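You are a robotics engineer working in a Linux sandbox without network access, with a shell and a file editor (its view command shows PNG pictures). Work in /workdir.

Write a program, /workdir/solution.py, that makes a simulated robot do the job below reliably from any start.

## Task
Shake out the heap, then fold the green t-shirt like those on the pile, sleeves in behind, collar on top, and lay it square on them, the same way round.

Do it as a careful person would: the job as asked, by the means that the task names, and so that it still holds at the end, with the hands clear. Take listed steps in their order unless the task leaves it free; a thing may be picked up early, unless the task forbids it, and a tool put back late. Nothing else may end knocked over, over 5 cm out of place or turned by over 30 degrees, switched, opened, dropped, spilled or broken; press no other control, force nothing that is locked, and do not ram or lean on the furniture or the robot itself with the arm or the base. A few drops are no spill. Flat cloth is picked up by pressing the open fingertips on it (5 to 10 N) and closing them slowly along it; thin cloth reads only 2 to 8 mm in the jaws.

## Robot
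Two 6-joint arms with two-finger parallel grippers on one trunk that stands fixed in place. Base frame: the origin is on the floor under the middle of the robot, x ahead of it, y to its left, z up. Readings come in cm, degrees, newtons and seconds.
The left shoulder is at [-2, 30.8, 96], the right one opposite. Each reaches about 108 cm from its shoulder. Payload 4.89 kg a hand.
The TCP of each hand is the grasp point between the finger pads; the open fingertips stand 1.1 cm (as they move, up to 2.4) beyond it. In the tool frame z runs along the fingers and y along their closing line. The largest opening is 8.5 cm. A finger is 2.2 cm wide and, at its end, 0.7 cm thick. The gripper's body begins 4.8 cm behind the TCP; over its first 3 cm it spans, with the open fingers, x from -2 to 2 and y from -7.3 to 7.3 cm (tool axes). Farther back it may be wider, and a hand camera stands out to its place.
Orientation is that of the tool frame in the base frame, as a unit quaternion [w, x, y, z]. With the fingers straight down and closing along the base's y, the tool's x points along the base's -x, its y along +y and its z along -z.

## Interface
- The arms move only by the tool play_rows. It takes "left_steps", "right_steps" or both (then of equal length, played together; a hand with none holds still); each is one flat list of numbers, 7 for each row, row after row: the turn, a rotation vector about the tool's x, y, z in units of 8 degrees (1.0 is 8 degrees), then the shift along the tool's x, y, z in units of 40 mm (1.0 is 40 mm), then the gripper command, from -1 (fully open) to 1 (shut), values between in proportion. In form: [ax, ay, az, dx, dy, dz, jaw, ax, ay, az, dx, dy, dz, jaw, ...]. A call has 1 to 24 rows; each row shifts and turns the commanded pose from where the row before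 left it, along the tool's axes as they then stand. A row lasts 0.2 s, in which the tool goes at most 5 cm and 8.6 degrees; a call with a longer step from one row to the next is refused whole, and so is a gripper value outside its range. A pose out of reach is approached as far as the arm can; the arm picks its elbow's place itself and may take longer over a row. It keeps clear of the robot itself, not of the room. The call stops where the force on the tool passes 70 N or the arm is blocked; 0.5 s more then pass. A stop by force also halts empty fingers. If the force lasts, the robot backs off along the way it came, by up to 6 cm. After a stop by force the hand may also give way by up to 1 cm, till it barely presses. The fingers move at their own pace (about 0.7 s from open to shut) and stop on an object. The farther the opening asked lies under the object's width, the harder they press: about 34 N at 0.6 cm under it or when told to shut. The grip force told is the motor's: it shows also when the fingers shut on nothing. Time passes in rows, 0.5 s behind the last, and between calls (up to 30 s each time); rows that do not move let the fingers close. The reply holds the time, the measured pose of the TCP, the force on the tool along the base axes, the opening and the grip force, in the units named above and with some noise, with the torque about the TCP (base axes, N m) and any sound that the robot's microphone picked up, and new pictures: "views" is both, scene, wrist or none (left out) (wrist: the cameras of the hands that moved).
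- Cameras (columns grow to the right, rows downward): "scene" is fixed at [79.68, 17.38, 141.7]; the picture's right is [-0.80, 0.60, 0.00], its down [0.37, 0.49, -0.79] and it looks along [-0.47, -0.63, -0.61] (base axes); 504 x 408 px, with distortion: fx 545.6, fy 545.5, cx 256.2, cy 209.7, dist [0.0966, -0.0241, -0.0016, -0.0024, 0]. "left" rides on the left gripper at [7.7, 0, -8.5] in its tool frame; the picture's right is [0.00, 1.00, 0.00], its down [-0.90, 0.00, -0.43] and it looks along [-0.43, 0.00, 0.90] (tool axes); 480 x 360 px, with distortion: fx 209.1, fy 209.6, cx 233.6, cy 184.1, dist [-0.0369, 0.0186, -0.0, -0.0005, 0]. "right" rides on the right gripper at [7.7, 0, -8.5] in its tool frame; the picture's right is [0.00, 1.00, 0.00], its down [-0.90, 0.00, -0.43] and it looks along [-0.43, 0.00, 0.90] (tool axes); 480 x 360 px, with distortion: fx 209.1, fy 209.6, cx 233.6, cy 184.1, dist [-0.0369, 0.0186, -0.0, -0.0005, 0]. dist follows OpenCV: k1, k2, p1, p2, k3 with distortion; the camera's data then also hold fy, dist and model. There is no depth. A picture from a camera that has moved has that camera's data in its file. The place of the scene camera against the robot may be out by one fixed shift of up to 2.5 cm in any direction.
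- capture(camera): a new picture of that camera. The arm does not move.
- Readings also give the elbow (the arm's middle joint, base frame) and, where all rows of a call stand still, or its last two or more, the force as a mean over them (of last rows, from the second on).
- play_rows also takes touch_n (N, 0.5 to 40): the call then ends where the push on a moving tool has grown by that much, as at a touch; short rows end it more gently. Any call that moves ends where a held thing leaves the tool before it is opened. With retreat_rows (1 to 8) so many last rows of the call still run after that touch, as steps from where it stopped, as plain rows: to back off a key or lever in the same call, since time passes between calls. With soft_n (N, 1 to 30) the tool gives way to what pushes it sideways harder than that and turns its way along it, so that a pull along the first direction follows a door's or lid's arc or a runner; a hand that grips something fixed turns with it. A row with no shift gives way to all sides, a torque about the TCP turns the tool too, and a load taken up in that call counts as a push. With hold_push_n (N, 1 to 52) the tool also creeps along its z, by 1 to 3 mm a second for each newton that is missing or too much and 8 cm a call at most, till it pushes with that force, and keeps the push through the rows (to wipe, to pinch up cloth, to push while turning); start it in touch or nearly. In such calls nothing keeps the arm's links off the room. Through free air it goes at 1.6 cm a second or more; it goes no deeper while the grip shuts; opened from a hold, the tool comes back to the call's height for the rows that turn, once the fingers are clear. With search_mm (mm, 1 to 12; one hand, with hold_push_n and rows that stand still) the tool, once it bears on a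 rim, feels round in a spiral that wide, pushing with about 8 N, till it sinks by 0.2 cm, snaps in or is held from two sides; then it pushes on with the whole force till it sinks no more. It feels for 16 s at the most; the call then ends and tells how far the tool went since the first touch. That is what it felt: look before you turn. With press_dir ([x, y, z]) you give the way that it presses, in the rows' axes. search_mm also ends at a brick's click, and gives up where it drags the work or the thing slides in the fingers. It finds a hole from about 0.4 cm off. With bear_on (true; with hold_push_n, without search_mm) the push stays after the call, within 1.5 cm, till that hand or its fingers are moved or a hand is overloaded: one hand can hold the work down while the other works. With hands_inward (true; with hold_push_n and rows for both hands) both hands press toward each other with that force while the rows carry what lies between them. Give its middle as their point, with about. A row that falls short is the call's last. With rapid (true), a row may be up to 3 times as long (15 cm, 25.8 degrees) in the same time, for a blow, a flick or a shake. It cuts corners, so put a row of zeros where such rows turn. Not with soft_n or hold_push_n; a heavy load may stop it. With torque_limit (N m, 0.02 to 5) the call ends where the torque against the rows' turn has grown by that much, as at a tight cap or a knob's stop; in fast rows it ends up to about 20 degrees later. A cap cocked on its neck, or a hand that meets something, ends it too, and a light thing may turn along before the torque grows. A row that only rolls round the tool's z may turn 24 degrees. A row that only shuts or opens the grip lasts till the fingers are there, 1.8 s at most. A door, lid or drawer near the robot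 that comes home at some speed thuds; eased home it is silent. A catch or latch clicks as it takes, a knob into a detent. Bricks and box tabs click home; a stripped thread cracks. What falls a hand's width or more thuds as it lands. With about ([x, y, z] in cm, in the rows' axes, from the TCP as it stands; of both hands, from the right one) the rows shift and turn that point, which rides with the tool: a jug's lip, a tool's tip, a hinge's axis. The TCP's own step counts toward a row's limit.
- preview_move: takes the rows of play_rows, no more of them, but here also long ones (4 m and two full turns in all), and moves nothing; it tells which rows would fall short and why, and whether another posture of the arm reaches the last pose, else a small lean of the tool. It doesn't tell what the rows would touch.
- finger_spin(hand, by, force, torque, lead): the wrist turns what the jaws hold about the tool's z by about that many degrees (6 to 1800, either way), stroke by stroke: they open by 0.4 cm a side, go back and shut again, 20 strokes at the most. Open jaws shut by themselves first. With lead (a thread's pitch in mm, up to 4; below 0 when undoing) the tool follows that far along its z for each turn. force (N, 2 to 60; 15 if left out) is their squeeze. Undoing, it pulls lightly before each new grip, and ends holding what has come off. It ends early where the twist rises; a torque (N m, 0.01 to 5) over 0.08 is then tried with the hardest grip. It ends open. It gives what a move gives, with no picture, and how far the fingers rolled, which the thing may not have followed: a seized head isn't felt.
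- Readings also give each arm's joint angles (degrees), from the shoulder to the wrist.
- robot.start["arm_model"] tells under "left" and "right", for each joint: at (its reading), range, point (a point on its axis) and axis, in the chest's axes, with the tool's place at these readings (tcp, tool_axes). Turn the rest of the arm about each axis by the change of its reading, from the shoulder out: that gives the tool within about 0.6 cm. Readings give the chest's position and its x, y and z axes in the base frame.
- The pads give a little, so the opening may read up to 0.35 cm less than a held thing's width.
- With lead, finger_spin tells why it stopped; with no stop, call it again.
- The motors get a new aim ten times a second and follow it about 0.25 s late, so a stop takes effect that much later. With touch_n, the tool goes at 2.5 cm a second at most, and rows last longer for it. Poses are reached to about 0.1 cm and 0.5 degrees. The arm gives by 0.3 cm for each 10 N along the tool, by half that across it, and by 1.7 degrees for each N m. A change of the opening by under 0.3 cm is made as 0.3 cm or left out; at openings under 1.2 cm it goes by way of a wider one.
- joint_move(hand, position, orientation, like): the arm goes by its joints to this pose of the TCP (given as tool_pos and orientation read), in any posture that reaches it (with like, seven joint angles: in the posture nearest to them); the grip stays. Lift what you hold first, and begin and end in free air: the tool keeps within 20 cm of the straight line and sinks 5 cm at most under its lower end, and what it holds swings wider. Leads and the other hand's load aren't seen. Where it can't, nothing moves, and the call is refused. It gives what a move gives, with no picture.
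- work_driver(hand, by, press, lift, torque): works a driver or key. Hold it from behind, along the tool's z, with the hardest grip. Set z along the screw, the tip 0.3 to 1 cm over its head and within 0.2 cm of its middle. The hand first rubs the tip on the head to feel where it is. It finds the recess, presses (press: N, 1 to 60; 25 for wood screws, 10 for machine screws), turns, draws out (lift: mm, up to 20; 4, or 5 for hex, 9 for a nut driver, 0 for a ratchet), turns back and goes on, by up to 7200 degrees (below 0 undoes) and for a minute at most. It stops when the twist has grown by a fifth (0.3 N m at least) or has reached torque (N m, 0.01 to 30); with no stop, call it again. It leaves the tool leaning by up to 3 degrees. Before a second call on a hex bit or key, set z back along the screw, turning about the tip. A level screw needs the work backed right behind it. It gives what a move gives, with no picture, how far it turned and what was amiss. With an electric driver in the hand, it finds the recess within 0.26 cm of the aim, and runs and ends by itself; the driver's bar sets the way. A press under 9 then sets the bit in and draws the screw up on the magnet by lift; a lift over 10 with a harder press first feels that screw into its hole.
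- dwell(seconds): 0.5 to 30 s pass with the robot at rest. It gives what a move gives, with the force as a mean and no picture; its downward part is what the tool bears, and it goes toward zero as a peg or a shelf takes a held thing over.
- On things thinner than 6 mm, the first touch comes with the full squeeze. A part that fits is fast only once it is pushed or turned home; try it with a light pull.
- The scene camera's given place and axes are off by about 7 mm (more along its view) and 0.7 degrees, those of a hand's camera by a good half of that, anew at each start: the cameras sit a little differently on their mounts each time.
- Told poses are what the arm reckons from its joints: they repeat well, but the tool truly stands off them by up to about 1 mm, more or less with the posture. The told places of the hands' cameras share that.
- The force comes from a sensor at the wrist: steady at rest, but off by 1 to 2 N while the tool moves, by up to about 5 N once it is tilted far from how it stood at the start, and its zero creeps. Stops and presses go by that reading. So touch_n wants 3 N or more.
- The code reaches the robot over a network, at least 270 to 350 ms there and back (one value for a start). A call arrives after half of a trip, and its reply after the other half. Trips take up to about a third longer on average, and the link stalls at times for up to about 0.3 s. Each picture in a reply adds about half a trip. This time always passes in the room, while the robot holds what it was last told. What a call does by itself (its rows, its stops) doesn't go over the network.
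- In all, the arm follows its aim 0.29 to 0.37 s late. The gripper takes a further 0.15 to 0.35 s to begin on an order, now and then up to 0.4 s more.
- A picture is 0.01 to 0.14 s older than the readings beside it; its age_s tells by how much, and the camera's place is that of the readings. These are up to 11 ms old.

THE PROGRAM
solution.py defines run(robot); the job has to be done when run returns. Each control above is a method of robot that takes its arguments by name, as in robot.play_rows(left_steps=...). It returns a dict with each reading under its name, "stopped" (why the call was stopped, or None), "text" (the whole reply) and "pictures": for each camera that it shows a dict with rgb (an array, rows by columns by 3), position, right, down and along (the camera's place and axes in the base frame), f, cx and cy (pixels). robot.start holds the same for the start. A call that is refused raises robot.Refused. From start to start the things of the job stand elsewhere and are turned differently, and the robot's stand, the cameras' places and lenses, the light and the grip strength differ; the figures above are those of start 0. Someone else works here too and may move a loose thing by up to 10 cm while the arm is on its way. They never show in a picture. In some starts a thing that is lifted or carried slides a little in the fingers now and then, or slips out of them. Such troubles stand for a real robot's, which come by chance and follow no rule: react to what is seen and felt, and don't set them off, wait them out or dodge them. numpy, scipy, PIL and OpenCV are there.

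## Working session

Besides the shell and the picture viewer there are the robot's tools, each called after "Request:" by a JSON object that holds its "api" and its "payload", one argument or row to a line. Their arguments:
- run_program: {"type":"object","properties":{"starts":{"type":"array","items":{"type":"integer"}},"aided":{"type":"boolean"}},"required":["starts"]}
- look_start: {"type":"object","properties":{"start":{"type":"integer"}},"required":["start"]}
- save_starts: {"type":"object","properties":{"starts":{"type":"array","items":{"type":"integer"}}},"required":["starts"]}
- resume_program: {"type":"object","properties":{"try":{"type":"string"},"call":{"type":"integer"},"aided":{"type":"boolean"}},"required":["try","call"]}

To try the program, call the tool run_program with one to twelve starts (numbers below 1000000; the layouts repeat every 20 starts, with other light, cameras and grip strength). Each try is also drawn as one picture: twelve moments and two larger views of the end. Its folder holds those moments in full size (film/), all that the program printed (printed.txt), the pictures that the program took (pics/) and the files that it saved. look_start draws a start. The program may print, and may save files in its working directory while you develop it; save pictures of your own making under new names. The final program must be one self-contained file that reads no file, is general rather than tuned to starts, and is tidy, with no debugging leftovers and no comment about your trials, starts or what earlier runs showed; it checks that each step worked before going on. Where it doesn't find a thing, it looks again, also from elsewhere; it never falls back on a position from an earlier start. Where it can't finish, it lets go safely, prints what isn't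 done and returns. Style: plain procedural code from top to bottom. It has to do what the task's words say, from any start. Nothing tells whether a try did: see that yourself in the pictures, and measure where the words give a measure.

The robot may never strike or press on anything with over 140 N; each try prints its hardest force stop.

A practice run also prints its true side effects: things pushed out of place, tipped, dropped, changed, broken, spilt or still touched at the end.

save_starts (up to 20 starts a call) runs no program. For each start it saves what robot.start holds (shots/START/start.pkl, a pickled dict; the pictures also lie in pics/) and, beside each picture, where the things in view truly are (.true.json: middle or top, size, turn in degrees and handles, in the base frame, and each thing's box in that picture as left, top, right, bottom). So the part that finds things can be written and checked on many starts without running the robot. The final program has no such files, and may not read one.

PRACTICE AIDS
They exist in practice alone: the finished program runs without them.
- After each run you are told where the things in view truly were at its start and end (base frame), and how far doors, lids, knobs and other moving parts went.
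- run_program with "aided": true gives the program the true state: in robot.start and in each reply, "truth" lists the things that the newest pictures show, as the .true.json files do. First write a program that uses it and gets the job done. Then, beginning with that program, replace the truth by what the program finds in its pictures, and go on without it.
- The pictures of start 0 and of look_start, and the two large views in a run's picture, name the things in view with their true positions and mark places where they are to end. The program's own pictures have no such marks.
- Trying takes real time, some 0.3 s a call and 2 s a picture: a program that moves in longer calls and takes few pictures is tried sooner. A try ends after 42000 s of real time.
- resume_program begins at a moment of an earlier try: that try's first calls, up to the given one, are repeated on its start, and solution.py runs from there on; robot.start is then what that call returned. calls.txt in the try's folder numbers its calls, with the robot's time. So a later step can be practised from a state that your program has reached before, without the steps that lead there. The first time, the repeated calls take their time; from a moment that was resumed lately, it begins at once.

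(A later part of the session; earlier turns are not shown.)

View /workdir/view/o.jpg

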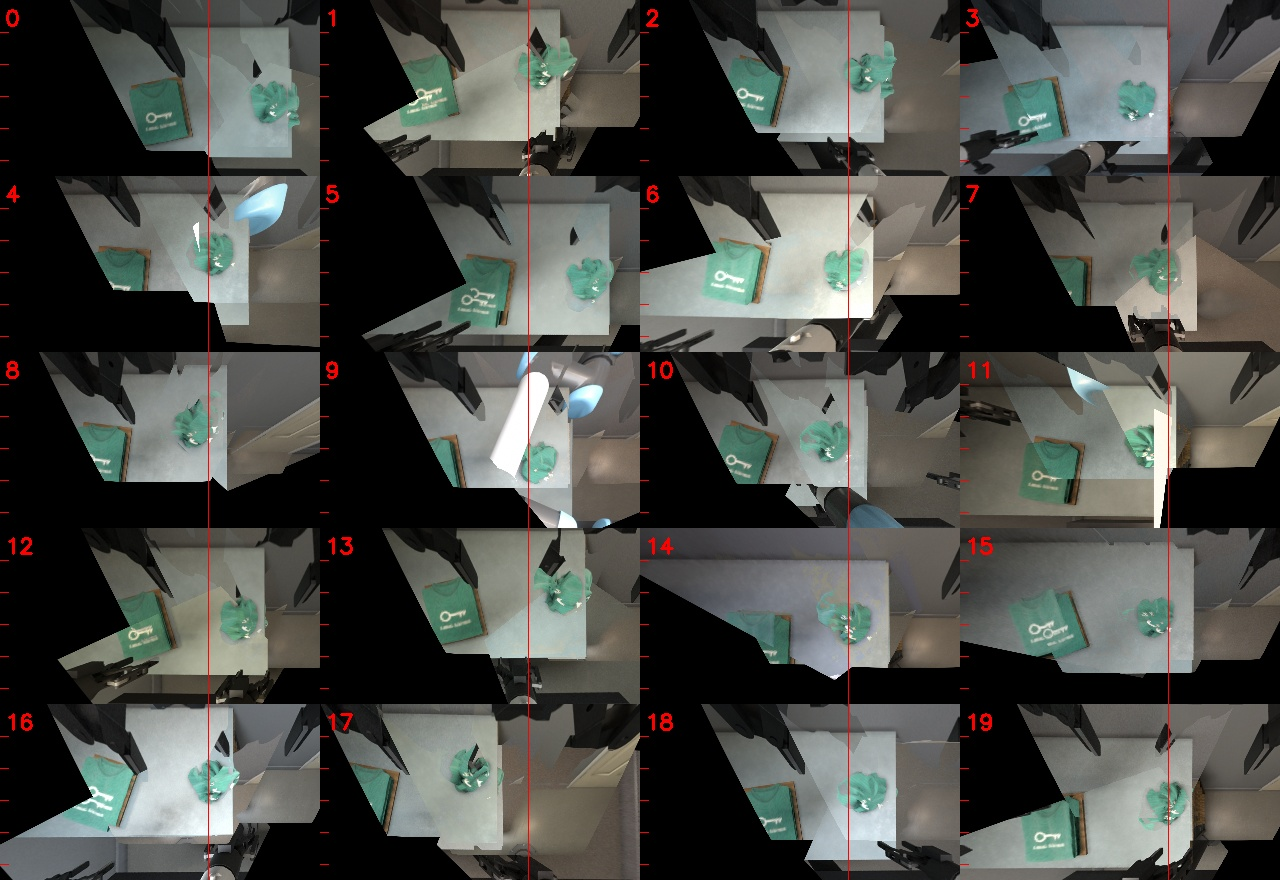

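```bash
cd /workdir; python3 -c "import mujoco; print(mujoco.__version__)"; cat > dev/lib.py <<'EOF'
import numpy as np, cv2, time
from scipy.spatial.transform import Rotation as Rot

HANDS=('left','right')
S={}
def note(r):
    S['r']=r
    return r
def pose(h):
    r=S['r']; w,x,y,z=r[h+'_orientation']
    return np.array(r[h+'_tool_pos'],float), Rot.from_quat([x,y,z,w]).as_matrix()
def ori(yaw=0,pitch=0,roll=0):
    """fingers down; pitch>0 swings the fingers toward the yaw heading; roll about the heading"""
    return Rot.from_euler('ZYX',[yaw,-pitch,roll],degrees=True).as_matrix()@np.diag([-1.,1,-1])
def jaw_of(gap): return float(np.clip(1-2*gap/8.5,-1,1))
def begin(robot):
    S['robot']=robot; note(robot.start)
    S['jaw']={h:(1. if robot.start[h+'_finger_gap']<2 and robot.start[h+'_grasp_force']>3 else jaw_of(robot.start[h+'_finger_gap'])) for h in HANDS}
def play(paths,**kw):
    """paths: hand -> list of (p,R,jaw)"""
    n=len(next(iter(paths.values()))); views=kw.pop('views',None)
    for i in range(0,n,24):
        a={}
        for h,path in paths.items():
            p0,R0=pose(h) if i==0 else path[i-1][:2]
            rows=[]
            for p,R,j in path[i:i+24]:
                rows+=[*(Rot.from_matrix(R0.T@R).as_rotvec(degrees=True)/8),*(R0.T@(p-p0)/4),j]; p0,R0=p,R
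                S['jaw'][h]=j
            a[h+'_steps']=[float(v) for v in rows]
        if views and i+24>=n: a['views']=views
        r=note(S['robot'].play_rows(**a,**kw))
        if r['stopped']:
            print('  stopped:',r['stopped']); break
    return r
def line(a,b,n,j):
    rv=Rot.from_matrix(a[1].T@b[1]).as_rotvec()
    return [(a[0]+(b[0]-a[0])*k/n,a[1]@Rot.from_rotvec(rv*k/n).as_matrix(),j) for k in range(1,n+1)]
def move(step=4.5,turn=8,jaw=None,**kw):
    goals={h:kw.pop(h) for h in HANDS if h in kw}
    ways={}
    for h,g in goals.items():
        g=g if isinstance(g,list) else [g]
        w=[pose(h)]
        for p,R in g: w.append((np.array(p,float),w[-1][1] if R is None else R))
        ways[h]=w
    paths={h:[] for h in ways}
    for k in range(len(next(iter(ways.values())))-1):
        n=1
        for w in ways.values():
            n=max(n,np.linalg.norm(w[k+1][0]-w[k][0])/step,np.degrees(Rot.from_matrix(w[k][1].T@w[k+1][1]).magnitude())/turn)
        for h,w in ways.items():
            j=S['jaw'][h] if jaw is None else (jaw[h] if isinstance(jaw,dict) else jaw)
            paths[h]+=line(w[k],w[k+1],int(np.ceil(n)),j)
    r=play(paths,**kw)
    for h,w in ways.items():
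        e=np.linalg.norm(pose(h)[0]-w[-1][0])
        if e>0.5 and 'touch_n' not in kw: print('  short',h,round(e,1),pose(h)[0],w[-1][0])
    return r
def grip(hands,j,n=1,**kw):
    return play({h:[(*pose(h),S['jaw'][h]+(j-S['jaw'][h])*k/n) for k in range(1,n+1)] for h in hands},**kw)
def snap(c):
    r=note(S['robot'].capture(camera=c)); return r['pictures'][c]
def show(tag=''):
    r=S['r']
    print(tag,'t',r['t'],*[f"| {h[0]} {r[h+'_tool_pos']} F{r[h+'_wrist_force']} gap {r[h+'_finger_gap']} g {r[h+'_grasp_force']}" for h in HANDS])
def truth():
    for t in S['r'].get('truth',[]) or []:
        if isinstance(t,dict) and 'neck' in t: return t
EOF
cat > dev/e1.py <<'EOF'
def run(robot):
    begin(robot)
    print(robot.start.get('truth'))
    t0=time.time()
    move(left=([45,25,135],ori(0,-15)),right=([45,-30,135],ori(0,-15)),views='both'); show('up')
    print(S['r']['text']); print(S['r'].get('truth')); print(time.time()-t0)
    move(left=([47,25,105],ori(0,-25)),right=([52,-38,110],ori(0,-25)),views='wrist'); show('close')
    move(left=([25,25,100],ori(0,20)),right=([56,-37,95],ori(0,0)),views='wrist'); show('close')
    print(time.time()-t0)
    move(right=([56,-37,80],ori(0,0)),step=2,views='both'); show('down')
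    grip(['right'],1,n=5); show('shut'); print(S['r']['text'])
    move(right=[([56,-30,110],None),([50,-15,140],None)],left=([45,40,120],ori(-90,50)),views='both') if 0 else None
    move(right=([54,-25,115],None),left=([45,35,115],ori(-45,25)),views='both'); show('lift')
    move(right=([48,-20,140],None),left=([48,35,115],ori(-90,60)),views='both'); show('lift')
    print(S['r'].get('truth')); print(time.time()-t0)
EOF
cat dev/lib.py dev/e1.py > solution.py
```

```text
3.10.0
```

Request:
{"api": "run_program", "payload": {
  "starts": [0],
  "aided": true
}}

```text
start 0: the program ran to its end; ended at 23 s after 7 calls; force stops 0; side effects: crew tee is still touched; picture: runs/003_start0/film.png
truly, at the start (base frame, cm): green t-shirt middle [56.3, -37.7, 78.1], its own corners (two of the hem, then the upper outer ends) [[69.4, -39.4, 74.3], [54.5, -39.9, 74.2], [67.2, -28.4, 74.2], [64.0, -45.4, 74.1]], the middle of its top edge [43.7, -33.6, 74.7], 13% lying open
truly, at the end (base frame, cm): green t-shirt middle [48.6, -21.3, 127.4], its own corners (two of the hem, then the upper outer ends) [[59.8, -18.4, 119.5], [47.6, -22.9, 128.1], [50.6, -17.2, 112.7], [58.3, -24.1, 108.7]], the middle of its top edge [44.0, -27.0, 110.2], 10% lying open; folded green t-shirt middle [50.5, 28.8, 77.8], turned -78.0 degrees; folded green t-shirt middle [50.8, 29.2, 75.9], turned -79.0 degrees; shirt board middle [51.0, 29.1, 74.4], turned -79.0 degrees
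en': 0.13, 'neck': [43.7, -33.6, 74.7]}]
2.3940649032592773
close t 5.5 | l [47.09, 25.0, 104.97] F[-0.7, 0.2, 0.4] gap 8.52 g 0.0 | r [51.87, -38.0, 109.86] F[-0.2, -1.0, -0.4] gap 8.52 g 0.0
close t 8.0 | l [24.98, 25.02, 99.99] F[-0.1, -2.0, 0.0] gap 8.52 g 0.0 | r [56.11, -37.02, 95.13] F[0.4, 0.1, 0.6] gap 8.52 g 0.1
6.262238025665283
down t 10.8 | l [25.01, 25.01, 100.01] F[0.8, -1.5, 0.2] gap 8.52 g 0.1 | r [56.03, -36.98, 80.03] F[0.0, 0.1, 2.4] gap 8.52 g 0.5
shut t 16.6 | l [25.0, 25.01, 100.0] F[0.8, -1.5, 0.2] gap 8.52 g 0.0 | r [56.05, -36.94, 80.11] F[0.1, 1.4, 4.6] gap 1.56 g 29.2
t: 16.6
left_tool_pos: [25.0, 25.01, 100.0]
left_orientation: [0.172, -0.001, 0.985, 0.0]
left_wrist_force: [0.8, -1.5, 0.2]
left_mean force: [0.73, -1.41, 0.11]
left_moment: [0.21, 0.15, 0.06]
left_finger_gap: 8.52
left_grasp_force: 0.0
left_joint angles: [16.0, -52.0, 0.0, 145.9, 113.0, 95.4, 15.1]
left_elbow: [-26.4, 50.5, 122.21]
right_tool_pos: [56.05, -36.94, 80.11]
right_orientation: [0.002, -0.001, 1.0, 0.002]
right_wrist_force: [0.1, 1.4, 4.6]
right_mean force: [-0.19, 0.95, 3.43]
right_moment: [-0.01, 0.06, 0.0]
right_finger_gap: 1.56
right_grasp_force: 29.2
right_joint angles: [-9.8, 20.7, 0.0, 122.7, 143.5, 89.8, -9.9]
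right_elbow: [20.91, -43.9, 135.8]
right joints allow a turn about the tool's z of: [180.0, -160.0]
chest position: [-0.0, 0.03, 96.01]
chest axes: [[1.0, 0.0, 0.0001], [0.0, 1.0, -0.0001], [-0.0001, 0.0001, 1.0]]
lift t 19.3 | l [45.0, 35.02, 115.1] F[0.8, -0.6, -0.2] gap 8.52 g 0.0 | r [54.06, -24.96, 114.72] F[-0.2, -0.2, -1.4] gap 1.47 g 25.7
lift t 22.4 | l [47.96, 34.95, 115.02] F[2.2, -1.1, 0.9] gap 8.52 g 0.1 | r [47.95, -19.82, 139.96] F[-0.2, -0.4, -1.2] gap 1.47 g 26.8
[{'name': 'green t-shirt', 'centre': [48.5, -21.2, 127.4], 'corners': [[36.9, -18.7, 136.0], [49.4, -31.4, 112.5], [62.2, -20.3, 122.4], [49.6, -12.2, 113.7]], 'top_z': 143.0, 'own_corners': [[59.6, -18.2, 119.5], [47.6, -22.9, 128.1], [50.3, -17.3, 112.6], [57.5, -23.0, 108.7]], 'lies_open': 0.09, 'neck': [43.8, -27.1, 110.3]}, {'name': 'folded green t-shirt', 'centre': [50.5, 28.8, 77.8], 'size': [28.6, 37.2, 2.0], 'yaw': -78.0, 'tilt': 0, 'foot_top_z': [76.9, 78.8]}, {'name': 'folded green t-shirt', 'centre': [50.8, 29.2, 75.9], 'size': [28.6, 37.2, 2.0], 'yaw': -79.0, 'tilt': 0, 'foot_top_z': [74.9, 76.9]}, {'name': 'shirt board', 'centre': [51.0, 29.1, 74.4], 'size': [31.0, 38.0, 0.9], 'yaw': -79.0, 'tilt': 0, 'foot_top_z': [74.0, 74.9]}]
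208.98038268089294
```

```bash
cd /workdir; ls -R runs/003_start0 | head -60; cat runs/003_start0/calls.txt | cut -c1-200; head -c 2500 runs/003_start0/printed.txt
```

```text
runs/003_start0:
calls.txt
film
film.png
pics
printed.txt
solution.py

runs/003_start0/film:
00_0s.png
01_3s.png
02_3s.png
03_8s.png
04_11s.png
05_11s.png
06_17s.png
07_17s.png
08_19s.png
09_22s.png
10_22s.png
11_23s.png

runs/003_start0/pics:
000_left.json
000_left.png
000_right.json
000_right.png
000_scene.json
000_scene.png
001_left.json
001_left.png
001_right.json
001_right.png
001_scene.json
001_scene.png
002_left.json
002_left.png
002_right.json
002_right.png
003_left.json
003_left.png
003_right.json
003_right.png
005_right.json
005_right.png
005_scene.json
005_scene.png
008_left.json
008_left.png
008_right.json
008_right.png
008_scene.json
008_scene.png
009_left.json
009_left.png
009_right.json
009_right.png
009_scene.json
009_scene.png
1 2.6 s play_rows
2 5.5 s play_rows
3 8.0 s play_rows
4 10.8 s play_rows
5 16.6 s play_rows
6 19.3 s play_rows
7 22.4 s play_rows
[{'name': 'green t-shirt', 'centre': [56.3, -37.7, 78.1], 'corners': [[44.7, -31.7, 74.5], [47.4, -44.1, 79.4], [67.4, -46.2, 75.5], [64.2, -25.7, 74.2]], 'top_z': 86.2, 'own_corners': [[69.4, -39.4, 74.3], [54.5, -39.9, 74.2], [67.2, -28.4, 74.2], [64.0, -45.4, 74.1]], 'lies_open': 0.13, 'neck': [43.7, -33.6, 74.7]}]
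up t 2.6 | l [44.96, 25.04, 135.02] F[-0.4, -0.4, -0.2] gap 8.52 g 0.1 | r [45.01, -29.96, 135.03] F[0.0, -0.2, -0.3] gap 8.52 g 0.1
t: 2.6
left_tool_pos: [44.96, 25.04, 135.02]
left_orientation: [-0.131, 0.002, 0.991, -0.001]
left_wrist_force: [-0.4, -0.4, -0.2]
left_moment: [0.04, -0.06, 0.0]
left_finger_gap: 8.52
left_grasp_force: 0.1
left_joint angles: [4.4, 6.5, 0.0, 48.0, 39.5, 88.7, 4.0]
left_elbow: [10.81, 40.9, 138.2]
right_tool_pos: [45.01, -29.96, 135.03]
right_orientation: [-0.129, -0.002, 0.992, -0.002]
right_wrist_force: [0.0, -0.2, -0.3]
right_moment: [0.01, 0.02, -0.02]
right_finger_gap: 8.52
right_grasp_force: 0.1
right_joint angles: [-1.6, 4.2, 0.0, 50.6, 40.0, 90.7, -1.7]
right_elbow: [9.1, -41.4, 138.38]
left joints allow a turn about the tool's z of: [180.0, -170.0]
right joints allow a turn about the tool's z of: [170.0, -170.0]
chest position: [0.02, 0.03, 96.01]
chest axes: [[1.0, 0.0001, -0.0001], [-0.0001, 1.0, 0.0], [0.0001, 0.0, 1.0]]
[{'name': 'green t-shirt', 'centre': [56.3, -37.7, 78.1], 'corners': [[44.7, -31.7, 74.5], [47.4, -44.1, 79.4], [67.4, -46.2, 75.5], [64.2, -25.7, 74.2]], 'top_z': 86.2, 'own_corners': [[69.4, -39.4, 74.3], [54.5, -39.9, 74.2], [67.2, -28.4, 74.2], [64.0, -45.4, 74.1]], 'lies_open': 0.13, 'neck': [43.7, -33.6, 74.7]}]
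2.3940649032592773
close t 5.5 | l [47.09, 25.0, 104.97] F[-0.7, 0.2, 0.4] gap 8.52 g 0.0 | r [51.87, -38.0, 109.86] F[-0.2, -1.0, -0.4] gap 8.52 g 0.0
close t 8.0 | l [24.98, 25.02, 99.99] F[-0.1, -2.0, 0.0] gap 8.52 g 0.0 | r [56.11, -37.02, 95.13] F[0.4, 0.1, 0.6] gap 8.52 g 0.1
6.262238025665283
down t 10.8 | l [25.01, 25.01, 100.01] F[0.8, -1.5, 0.2] gap 8.52 g 0.1 | r [56.03, -36.98, 80.03] F[0.0, 0.1, 2.4] gap 8.52 g 0.5
shut t 16.6 | l [25.0, 25.01, 100.0] F[0.8, -1.5, 0.2] gap 8.52 g 0.0 | r [56.05, -36.94, 80.11] F[0.1, 1.4, 4.6] gap 1.56 g 29.2
t: 16.6
left_tool_pos: [25.0, 25.01, 100.0]
left_orientation: [0.172, -0.001, 0.985, 0.0]
left_wrist_force: [0.8, -1.5, 0.2]
left_mean force: [0.73, -1.41, 0.11]
left_moment: [0.21, 0.15, 0.06]
left_finger_gap: 8.52
left_grasp_force: 0.0
left_joint angles: [16.0, -52.0, 0.0, 145.9, 113.0, 95.4, 15.1]
left_elbow: [-26.4,
```

View /workdir/runs/003_start0/film.png

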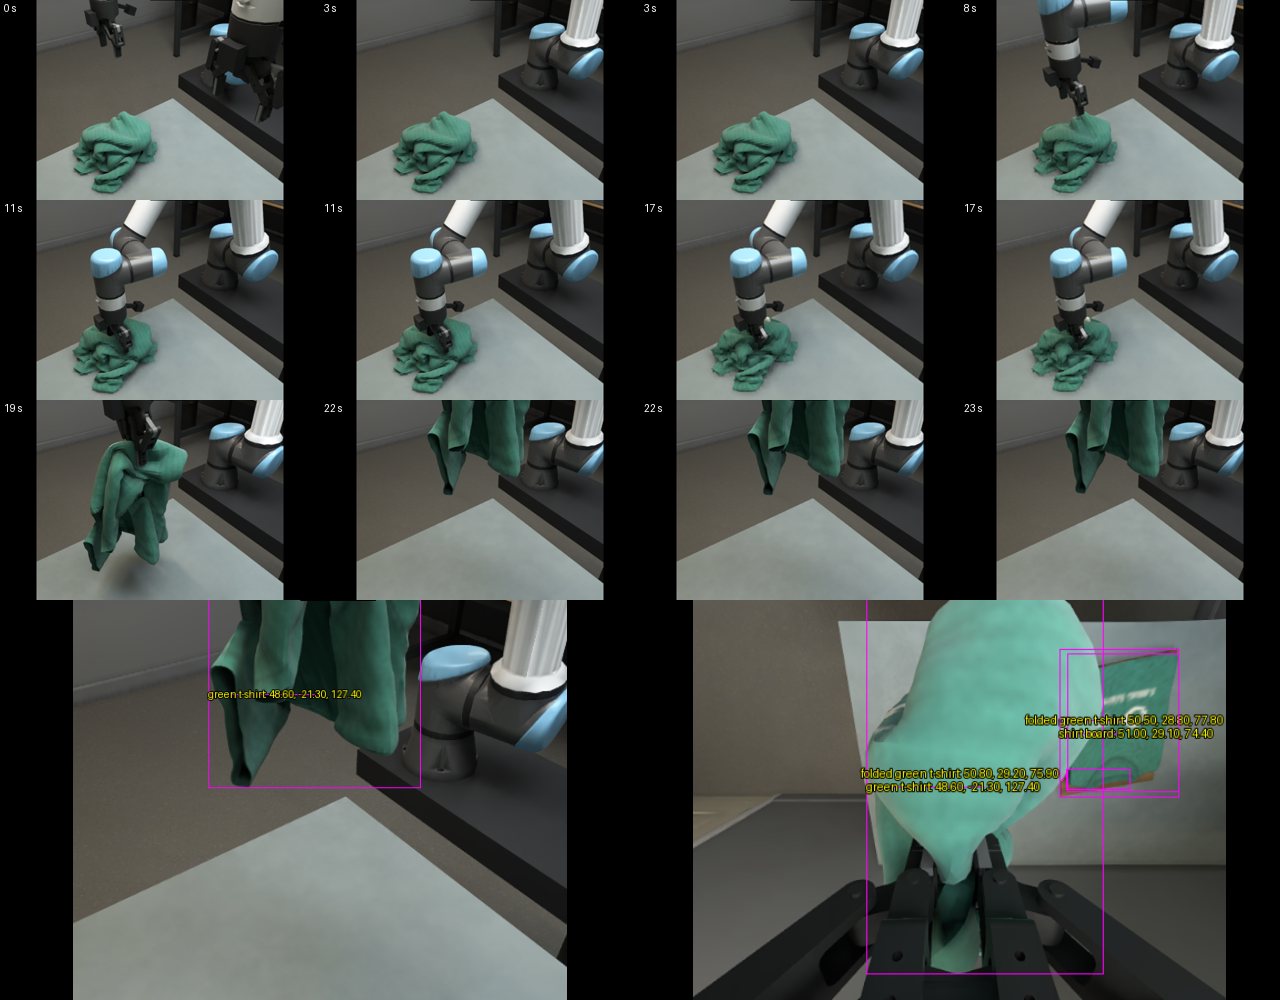

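```bash
cd /workdir; cat > dev/mont.py <<'EOF'
import sys,cv2,numpy as np,glob,os
# usage: mont.py out cols scale files...
out,cols,sc=sys.argv[1],int(sys.argv[2]),float(sys.argv[3]); fs=sys.argv[4:]
ims=[]
for f in fs:
    im=cv2.imread(f); im=cv2.resize(im,None,fx=sc,fy=sc,interpolation=cv2.INTER_AREA if sc<1 else cv2.INTER_CUBIC)
    lab=f.split('/')[1][:3]+f.split('/')[1].split('start')[-1].join([':',' ']) if f.startswith('runs') else ''
    cv2.putText(im,lab+os.path.basename(f)[:-4],(3,13),0,.45,(0,255,255),1); ims.append(im)
H=max(i.shape[0] for i in ims);W=max(i.shape[1] for i in ims)
rows=-(-len(ims)//cols); M=np.zeros((rows*H,cols*W,3),np.uint8)
for k,i in enumerate(ims): M[k//cols*H:k//cols*H+i.shape[0],k%cols*W:k%cols*W+i.shape[1]]=i
cv2.imwrite(out,M)
EOF
r=runs/003_start0/pics; python3 dev/mont.py view/a.jpg 3 1 $r/001_left.png $r/001_right.png $r/002_left.png $r/002_right.png $r/003_left.png $r/009_left.png
```

```text
(no output)
```

View /workdir/view/a.jpg

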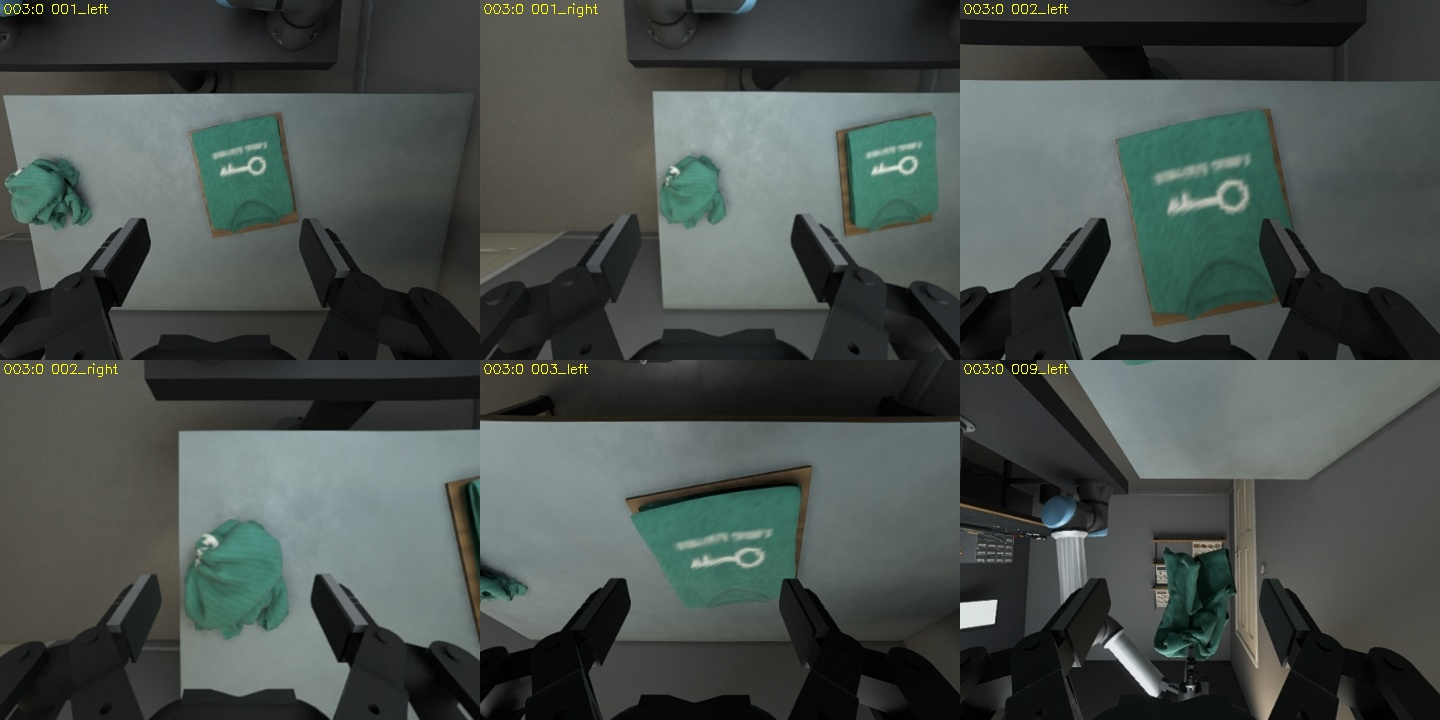

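```bash
cd /workdir; cat >> dev/lib.py <<'EOF'
BASE={'left':np.array([6.,42,96]),'right':np.array([6.,-42,96])}
def heading(h,p): return np.degrees(np.arctan2(p[1]-BASE[h][1],p[0]-BASE[h][0]))
def still(hands,jaws,**kw):
    paths={}
    for h in hands:
        p,R=pose(h)
        paths[h]=[(p+R[:,0]*0.02*(k%2==0),R,j) for k,j in enumerate(jaws)]
    return play(paths,**kw)
def pinch(goals,gap=5,z=74,push=7):
    hs=list(goals)
    move(**{h:[([*g[0][:2],z+14],g[1]),([*g[0][:2],z+4],g[1])] for h,g in goals.items()},jaw=jaw_of(gap)) if len(hs)==len(HANDS) or True else 0
    show('above')
    move(**{h:([*g[0][:2],z],g[1]) for h,g in goals.items()},step=.5,touch_n=4); show('touch')
    still(hs,list(np.linspace(jaw_of(gap),1,8))+[1]*3,hold_push_n=push); show('pinched')
def shake(hands,amp=10,n=3,d=(0,0,-1),**kw):
    paths={}
    for h in hands:
        p,R=pose(h); j=S['jaw'][h]; q=p+amp*np.array(d,float)
        paths[h]=[(q,R,j),(q,R,j),(p,R,j),(p,R,j)]*n
    return play(paths,rapid=True,**kw)
def tshow():
    t=truth()
    if t: print('   T own',t['own_corners'],'neck',t['neck'],'open',t['lies_open'],'top',t['top_z'],'real',round(time.time()%100000))
EOF
cat > dev/e2.py <<'EOF'
def run(robot):
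    begin(robot); T=truth(); tshow()
    c=np.array(T['centre'])
    k={-38:0,-37:1,-20:2}[round(c[1])]
    tip=np.array([T['own_corners'][2],T['own_corners'][0],T['neck']][k])
    u=(c-tip)[:2]; u/=np.linalg.norm(u)
    g=tip[:2]+u*1.5
    move(left=([45,30,115],ori(-45,25)),right=([*g,100],ori(0)),views='wrist')
    pinch({'right':(g,ori(0))})
    move(right=([*g,90],ori(0)),views='both'); show('lift'); tshow()
    y=c[1]+15
    top=np.array([55,y,172]); hd=heading('right',top)
    move(right=[([58,y,120],ori(hd,20)),(top,ori(hd,80))],left=[([50,y+60,120],ori(-80,50)),([52,y+60,122],ori(-90,62))],views='both'); show('high'); tshow()
    shake(['right'],amp=14,n=3); show('shaken')
    note(robot.dwell(seconds=1)); snap('left'); tshow()
    move(left=([55,y+30,100],ori(-90,62)),views='wrist')
    move(left=([50,y+55,130],ori(0,-15)))
    move(right=[([75,y+5,150],ori(hd,70)),([55,y,115],ori(hd,30)),([30,y-5,85],ori(0,0))],views='both'); show('laid'); tshow()
    move(right=[([30,y-5,84],ori(0,0)),([30,y-5,84.2],ori(0,0)),([30,y-5,100],ori(0,0)),([58,y,125],ori(0,-20))],jaw=-1,views='both'); tshow()
EOF
cat dev/lib.py dev/e2.py > solution.py
```

```text
(no output)
```

Request:
{"api": "run_program", "payload": {
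  "starts": [0,5,12],
  "aided": true
}}

```text
start 0: the program crashed; ended at 30 s after 9 calls; force stops 0; side effects: crew tee is still touched; picture: runs/004_start0/film.png
truly, at the start (base frame, cm): green t-shirt middle [56.3, -37.7, 78.1], its own corners (two of the hem, then the upper outer ends) [[69.4, -39.4, 74.3], [54.5, -39.9, 74.2], [67.2, -28.4, 74.2], [64.0, -45.4, 74.1]], the middle of its top edge [43.7, -33.6, 74.7], 13% lying open
truly, at the end (base frame, cm): green t-shirt middle [54.8, -22.8, 130.5], its own corners (two of the hem, then the upper outer ends) [[55.5, -28.0, 95.6], [52.8, -17.1, 118.6], [56.9, -21.9, 172.7], [50.5, -17.1, 102.5]], the middle of its top edge [64.7, -23.6, 135.5], 7% lying open
   T own [[69.4, -39.4, 74.3], [54.5, -39.9, 74.2], [67.2, -28.4, 74.2], [64.0, -45.4, 74.1]] neck [43.7, -33.6, 74.7] open 0.13 top 86.2 real 81597
above t 5.1 | l [45.05, 29.97, 115.03] F[0.9, -1.2, 0.6] gap 8.52 g 0.0 | r [66.12, -29.4, 78.01] F[0.2, -0.5, 0.6] gap 5.04 g 0.1
  stopped: stopped in row 6 (right hand): the force on the tool changed by as much as was asked; the commanded pose now lies on the row's line, as far along as the tool got
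touch t 7.1 | l [45.05, 29.94, 115.05] F[1.2, -0.9, 0.4] gap 8.52 g 0.0 | r [66.06, -29.41, 76.39] F[-0.3, 0.1, 2.0] gap 5.04 g 0.3
pinched t 15.5 | l [45.04, 29.95, 115.05] F[1.2, -0.9, 0.3] gap 8.52 g 0.1 | r [66.09, -29.42, 76.69] F[-0.3, -1.0, 7.2] gap 0.63 g 5.6
lift t 17.7 | l [45.05, 29.95, 115.04] F[0.9, -1.0, 0.5] gap 8.52 g 0.1 | r [65.95, -29.39, 89.69] F[-0.3, -0.3, -0.5] gap 0.39 g 33.8
   T own [[69.4, -39.4, 74.3], [54.5, -39.9, 74.2], [67.1, -29.3, 87.7], [64.0, -45.4, 74.1]] neck [43.8, -33.3, 74.7] open 0.13 top 90.4 real 81724
high t 23.0 | l [51.96, 37.3, 122.01] F[2.2, -1.4, 0.7] gap 8.52 g 0.0 | r [54.83, -22.8, 171.98] F[2.0, 0.9, -3.1] gap 0.39 g 34.2
   T own [[53.0, -26.5, 95.6], [55.5, -16.0, 118.8], [56.8, -22.0, 172.7], [53.9, -14.7, 102.7]] neck [63.9, -26.7, 135.8] open 0.07 top 174.0 real 81777
shaken t 27.4 | l [51.95, 37.28, 122.01] F[2.5, -1.4, 0.9] gap 8.52 g 0.0 | r [54.82, -22.75, 171.92] F[1.3, 1.5, -3.1] gap 0.39 g 33.8
   T own [[55.5, -28.0, 95.6], [52.7, -17.1, 118.6], [56.9, -21.9, 172.7], [50.5, -17.1, 102.5]] neck [64.7, -23.6, 135.5] open 0.07 top 173.9 real 81826
Traceback (most recent call last):
  File "solution.py", line 108, in run
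    move(left=([55,y+30,100],ori(-90,62)),views='wrist')
    ~~~~^^^^^^^^^^^^^^^^^^^^^^^^^^^^^^^^^^^^^^^^^^^^^^^^
  File "solution.py", line 44, in move
    w=[pose(h)]
       ~~~~^^^
  File "solution.py", line 10, in pose
    r=S['r']; w,x,y,z=r[h+'_orientation']
                      ~^^^^^^^^^^^^^^^^^^
KeyError: 'left_orientation'

start 5: the program crashed; ended at 31 s after 9 calls; force stops 0; side effects: crew tee is still touched; picture: runs/004_start5/film.png
truly, at the start (base frame, cm): green t-shirt middle [55.5, -36.8, 78.1], its own corners (two of the hem, then the upper outer ends) [[68.7, -36.5, 74.3], [54.0, -39.3, 74.2], [64.9, -26.0, 74.2], [64.2, -43.2, 74.1]], the middle of its top edge [42.4, -34.6, 74.8], 13% lying open; folded green t-shirt middle [49.9, 24.9, 77.8], turned -97.0 degrees; folded green t-shirt middle [50.2, 25.2, 75.9], turned -99.0 degrees
truly, at the end (base frame, cm): green t-shirt middle [57.4, -21.3, 140.1], its own corners (two of the hem, then the upper outer ends) [[57.3, -20.9, 172.6], [63.6, -14.2, 128.6], [55.9, -20.5, 102.8], [54.3, -17.9, 159.4]], the middle of its top edge [63.1, -21.2, 130.3], 7% lying open
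   T own [[68.7, -36.5, 74.3], [54.0, -39.3, 74.2], [64.9, -26.0, 74.2], [64.2, -43.2, 74.1]] neck [42.4, -34.6, 74.8] open 0.13 top 86.2 real 81597
above t 5.4 | l [45.03, 29.95, 115.02] F[0.3, -1.5, -0.8] gap 8.52 g 0.0 | r [67.15, -36.44, 78.03] F[-0.1, 0.0, 0.8] gap 5.04 g 0.1
  stopped: stopped in row 6 (right hand): the force on the tool changed by as much as was asked; the commanded pose now lies on the row's line, as far along as the tool got
touch t 7.5 | l [45.02, 29.96, 115.02] F[0.7, -1.0, -1.3] gap 8.52 g 0.1 | r [67.21, -36.53, 76.63] F[-0.1, 0.0, 3.0] gap 5.04 g 0.7
pinched t 16.2 | l [45.01, 29.96, 115.02] F[0.6, -1.0, -1.4] gap 8.52 g 0.1 | r [67.16, -36.56, 76.85] F[1.0, -1.2, 5.2] gap 0.72 g 4.0
lift t 17.9 | l [45.01, 29.95, 115.02] F[0.2, -0.4, -1.3] gap 8.52 g 0.1 | r [67.13, -36.56, 89.7] F[0.1, 0.3, -0.5] gap 0.68 g 3.6
   T own [[68.1, -36.6, 87.2], [55.9, -38.7, 74.1], [64.4, -25.4, 74.5], [67.6, -38.8, 74.1]] neck [42.4, -34.6, 74.7] open 0.13 top 89.3 real 81750
high t 23.4 | l [52.02, 38.22, 121.99] F[1.0, -2.0, 0.4] gap 8.52 g 0.0 | r [54.91, -21.79, 172.03] F[2.9, 1.5, -0.4] gap 0.44 g 35.0
   T own [[57.4, -20.9, 172.6], [63.9, -15.1, 128.6], [55.7, -21.1, 102.9], [54.5, -17.8, 159.3]] neck [63.0, -22.1, 130.3] open 0.06 top 173.6 real 81801
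shaken t 28.1 | l [52.0, 38.17, 122.01] F[1.2, -1.7, 0.2] gap 8.52 g 0.0 | r [54.82, -21.87, 172.04] F[2.7, 1.6, -0.6] gap 0.44 g 34.8
   T own [[57.3, -20.9, 172.6], [63.7, -14.2, 128.6], [56.0, -20.4, 102.8], [54.3, -17.9, 159.4]] neck [63.1, -21.3, 130.3] open 0.07 top 173.6 real 81858
Traceback (most recent call last):
  File "solution.py", line 108, in run
    move(left=([55,y+30,100],ori(-90,62)),views='wrist')
    ~~~~^^^^^^^^^^^^^^^^^^^^^^^^^^^^^^^^^^^^^^^^^^^^^^^^
  File "solution.py", line 44, in move
    w=[pose(h)]
       ~~~~^^^
  File "solution.py", line 10, in pose
    r=S['r']; w,x,y,z=r[h+'_orientation']
                      ~^^^^^^^^^^^^^^^^^^
KeyError: 'left_orientation'

start 12: the program crashed; ended at 32 s after 9 calls; force stops 0; side effects: crew tee is still touched; picture: runs/004_start12/film.png
truly, at the start (base frame, cm): green t-shirt middle [62.9, -19.6, 78.1], its own corners (two of the hem, then the upper outer ends) [[76.1, -20.2, 74.3], [61.3, -22.0, 74.2], [73.0, -9.4, 74.1], [71.2, -26.6, 74.1]], the middle of its top edge [50.0, -16.6, 74.8], 13% lying open
truly, at the end (base frame, cm): green t-shirt middle [58.5, -2.5, 153.3], its own corners (two of the hem, then the upper outer ends) [[61.8, 3.4, 138.5], [62.9, -2.5, 147.9], [51.1, 0.5, 141.2], [67.1, -2.0, 130.9]], the middle of its top edge [50.3, -3.1, 138.9], 9% lying open
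   T own [[76.1, -20.2, 74.3], [61.3, -22.0, 74.2], [73.0, -9.4, 74.1], [71.2, -26.6, 74.1]] neck [50.0, -16.6, 74.8] open 0.13 top 86.2 real 81596
above t 5.1 | l [44.95, 30.01, 115.02] F[-0.8, 0.3, 0.9] gap 8.53 g 0.1 | r [51.5, -16.99, 78.05] F[-0.1, -0.2, 1.4] gap 5.04 g 0.7
  stopped: stopped in row 5 (right hand): the force on the tool changed by as much as was asked; the commanded pose now lies on the row's line, as far along as the tool got
touch t 7.0 | l [44.94, 30.0, 115.02] F[-0.9, 0.4, 0.1] gap 8.53 g 0.0 | r [51.47, -16.97, 77.05] F[-0.5, 0.3, 2.8] gap 5.04 g 0.3
pinched t 17.2 | l [44.93, 30.01, 115.02] F[-0.6, 0.3, 0.1] gap 8.53 g 0.0 | r [51.47, -16.95, 77.17] F[-0.8, 0.0, 6.3] gap 0.79 g 4.7
lift t 19.4 | l [44.94, 29.99, 115.02] F[-1.1, 0.1, 0.2] gap 8.53 g 0.1 | r [51.45, -16.98, 89.76] F[0.2, -0.2, -0.6] gap 0.43 g 25.0
   T own [[76.1, -20.1, 74.3], [61.3, -21.9, 74.2], [72.7, -9.2, 74.3], [71.2, -26.7, 74.1]] neck [50.9, -13.9, 74.7] open 0.13 top 91.7 real 81825
high t 24.8 | l [52.04, 55.34, 122.07] F[-1.9, 0.6, 0.6] gap 8.53 g 0.0 | r [55.04, -4.83, 172.02] F[-1.5, 0.2, -0.2] gap 0.4 g 24.5
   T own [[62.2, 3.7, 138.7], [62.9, -2.6, 148.0], [50.8, 1.0, 141.4], [67.3, -2.8, 131.1]] neck [49.4, -3.6, 139.2] open 0.09 top 175.4 real 81878
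shaken t 29.8 | l [52.04, 55.35, 122.05] F[-1.2, 0.6, 0.9] gap 8.53 g 0.2 | r [55.09, -4.82, 171.93] F[-1.6, 0.1, -0.3] gap 0.4 g 24.7
   T own [[61.9, 3.3, 138.5], [62.9, -2.6, 147.9], [51.1, 0.5, 141.2], [67.1, -2.2, 130.9]] neck [50.3, -3.2, 138.9] open 0.09 top 175.4 real 81935
Traceback (most recent call last):
  File "solution.py", line 108, in run
    move(left=([55,y+30,100],ori(-90,62)),views='wrist')
    ~~~~^^^^^^^^^^^^^^^^^^^^^^^^^^^^^^^^^^^^^^^^^^^^^^^^
  File "solution.py", line 44, in move
    w=[pose(h)]
       ~~~~^^^
  File "solution.py", line 10, in pose
    r=S['r']; w,x,y,z=r[h+'_orientation']
                      ~^^^^^^^^^^^^^^^^^^
KeyError: 'left_orientation'
```

```bash
cd /workdir; sed -i "s/    r=note(S\['robot'\].capture(camera=c)); return r\['pictures'\]\[c\]/    r=S['robot'].capture(camera=c); S['r']={**S['r'],**{k:r[k] for k in ('truth','t') if k in r}}; return r['pictures'][c]/" dev/lib.py; ls runs/004_start0/pics/*.png; cat runs/004_start0/calls.txt; python3 -c "
import cv2,glob,numpy as np
o=[]
for s in (0,5,12):
    f=sorted(glob.glob(f'runs/004_start{s}/pics/*left.png'))[-1]
    im=cv2.imread(f)[::-1,::-1][:,150:340]
    o.append(cv2.resize(np.clip(im*1.5,0,255).astype(np.uint8),None,fx=2.3,fy=2.3,interpolation=cv2.INTER_CUBIC))
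cv2.imwrite('view/a.jpg',np.hstack(o))"
```

```text
runs/004_start0/pics/000_left.png
runs/004_start0/pics/000_right.png
runs/004_start0/pics/000_scene.png
runs/004_start0/pics/001_left.png
runs/004_start0/pics/001_right.png
runs/004_start0/pics/007_right.png
runs/004_start0/pics/007_scene.png
runs/004_start0/pics/008_left.png
runs/004_start0/pics/008_right.png
runs/004_start0/pics/008_scene.png
runs/004_start0/pics/012_left.png
1 2.6 s play_rows
2 5.1 s play_rows
3 7.1 s play_rows
4 15.5 s play_rows
5 17.7 s play_rows
6 23.0 s play_rows
7 27.4 s play_rows
8 29.2 s dwell
9 29.5 s capture
```

View /workdir/view/a.jpg

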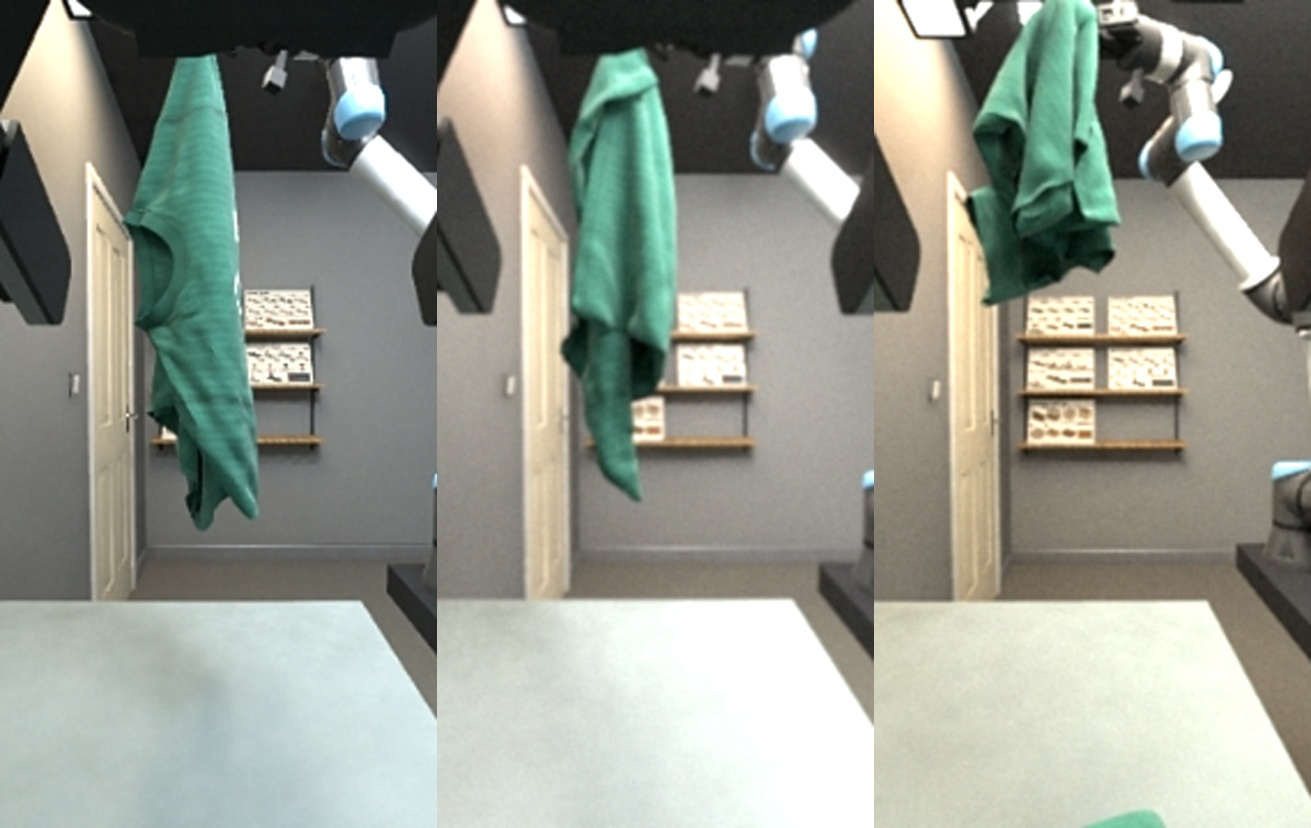

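View /workdir/runs/004_start0/film.png

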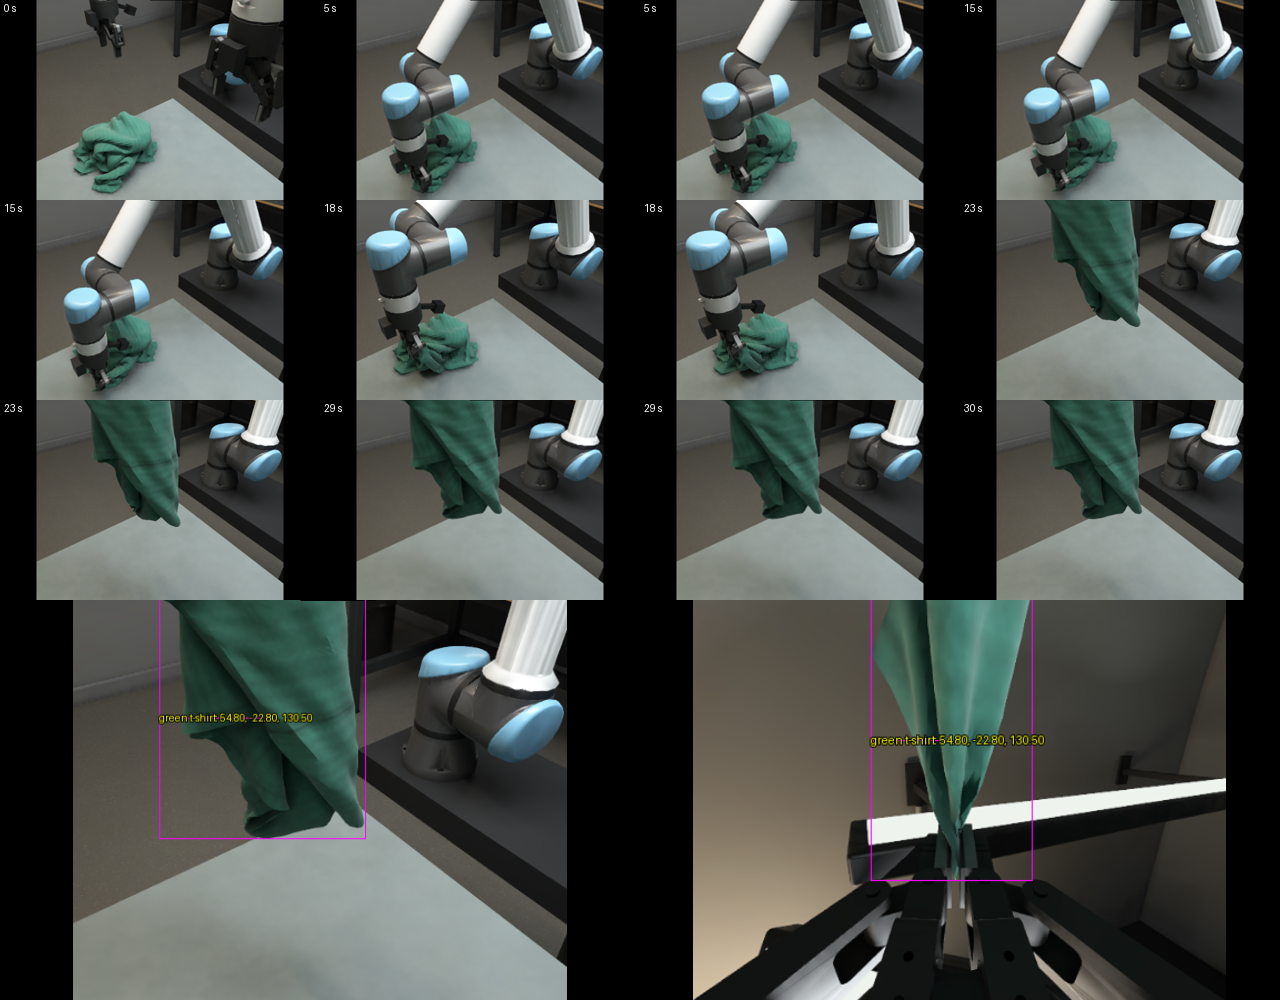

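```bash
cd /workdir; cat > dev/e3.py <<'EOF'
def run(robot):
    begin(robot); T=truth()
    y=T['centre'][1]
    move(left=([55,y+45,138],ori(0,-15)),right=([50,min(y-5,0),138],ori(0,-15)),views='wrist')
    for t in S['r']['truth']: print(t['name'],t['centre'],t.get('yaw'))
EOF
cat dev/lib.py dev/e3.py > solution.py
```

```text
(no output)
```

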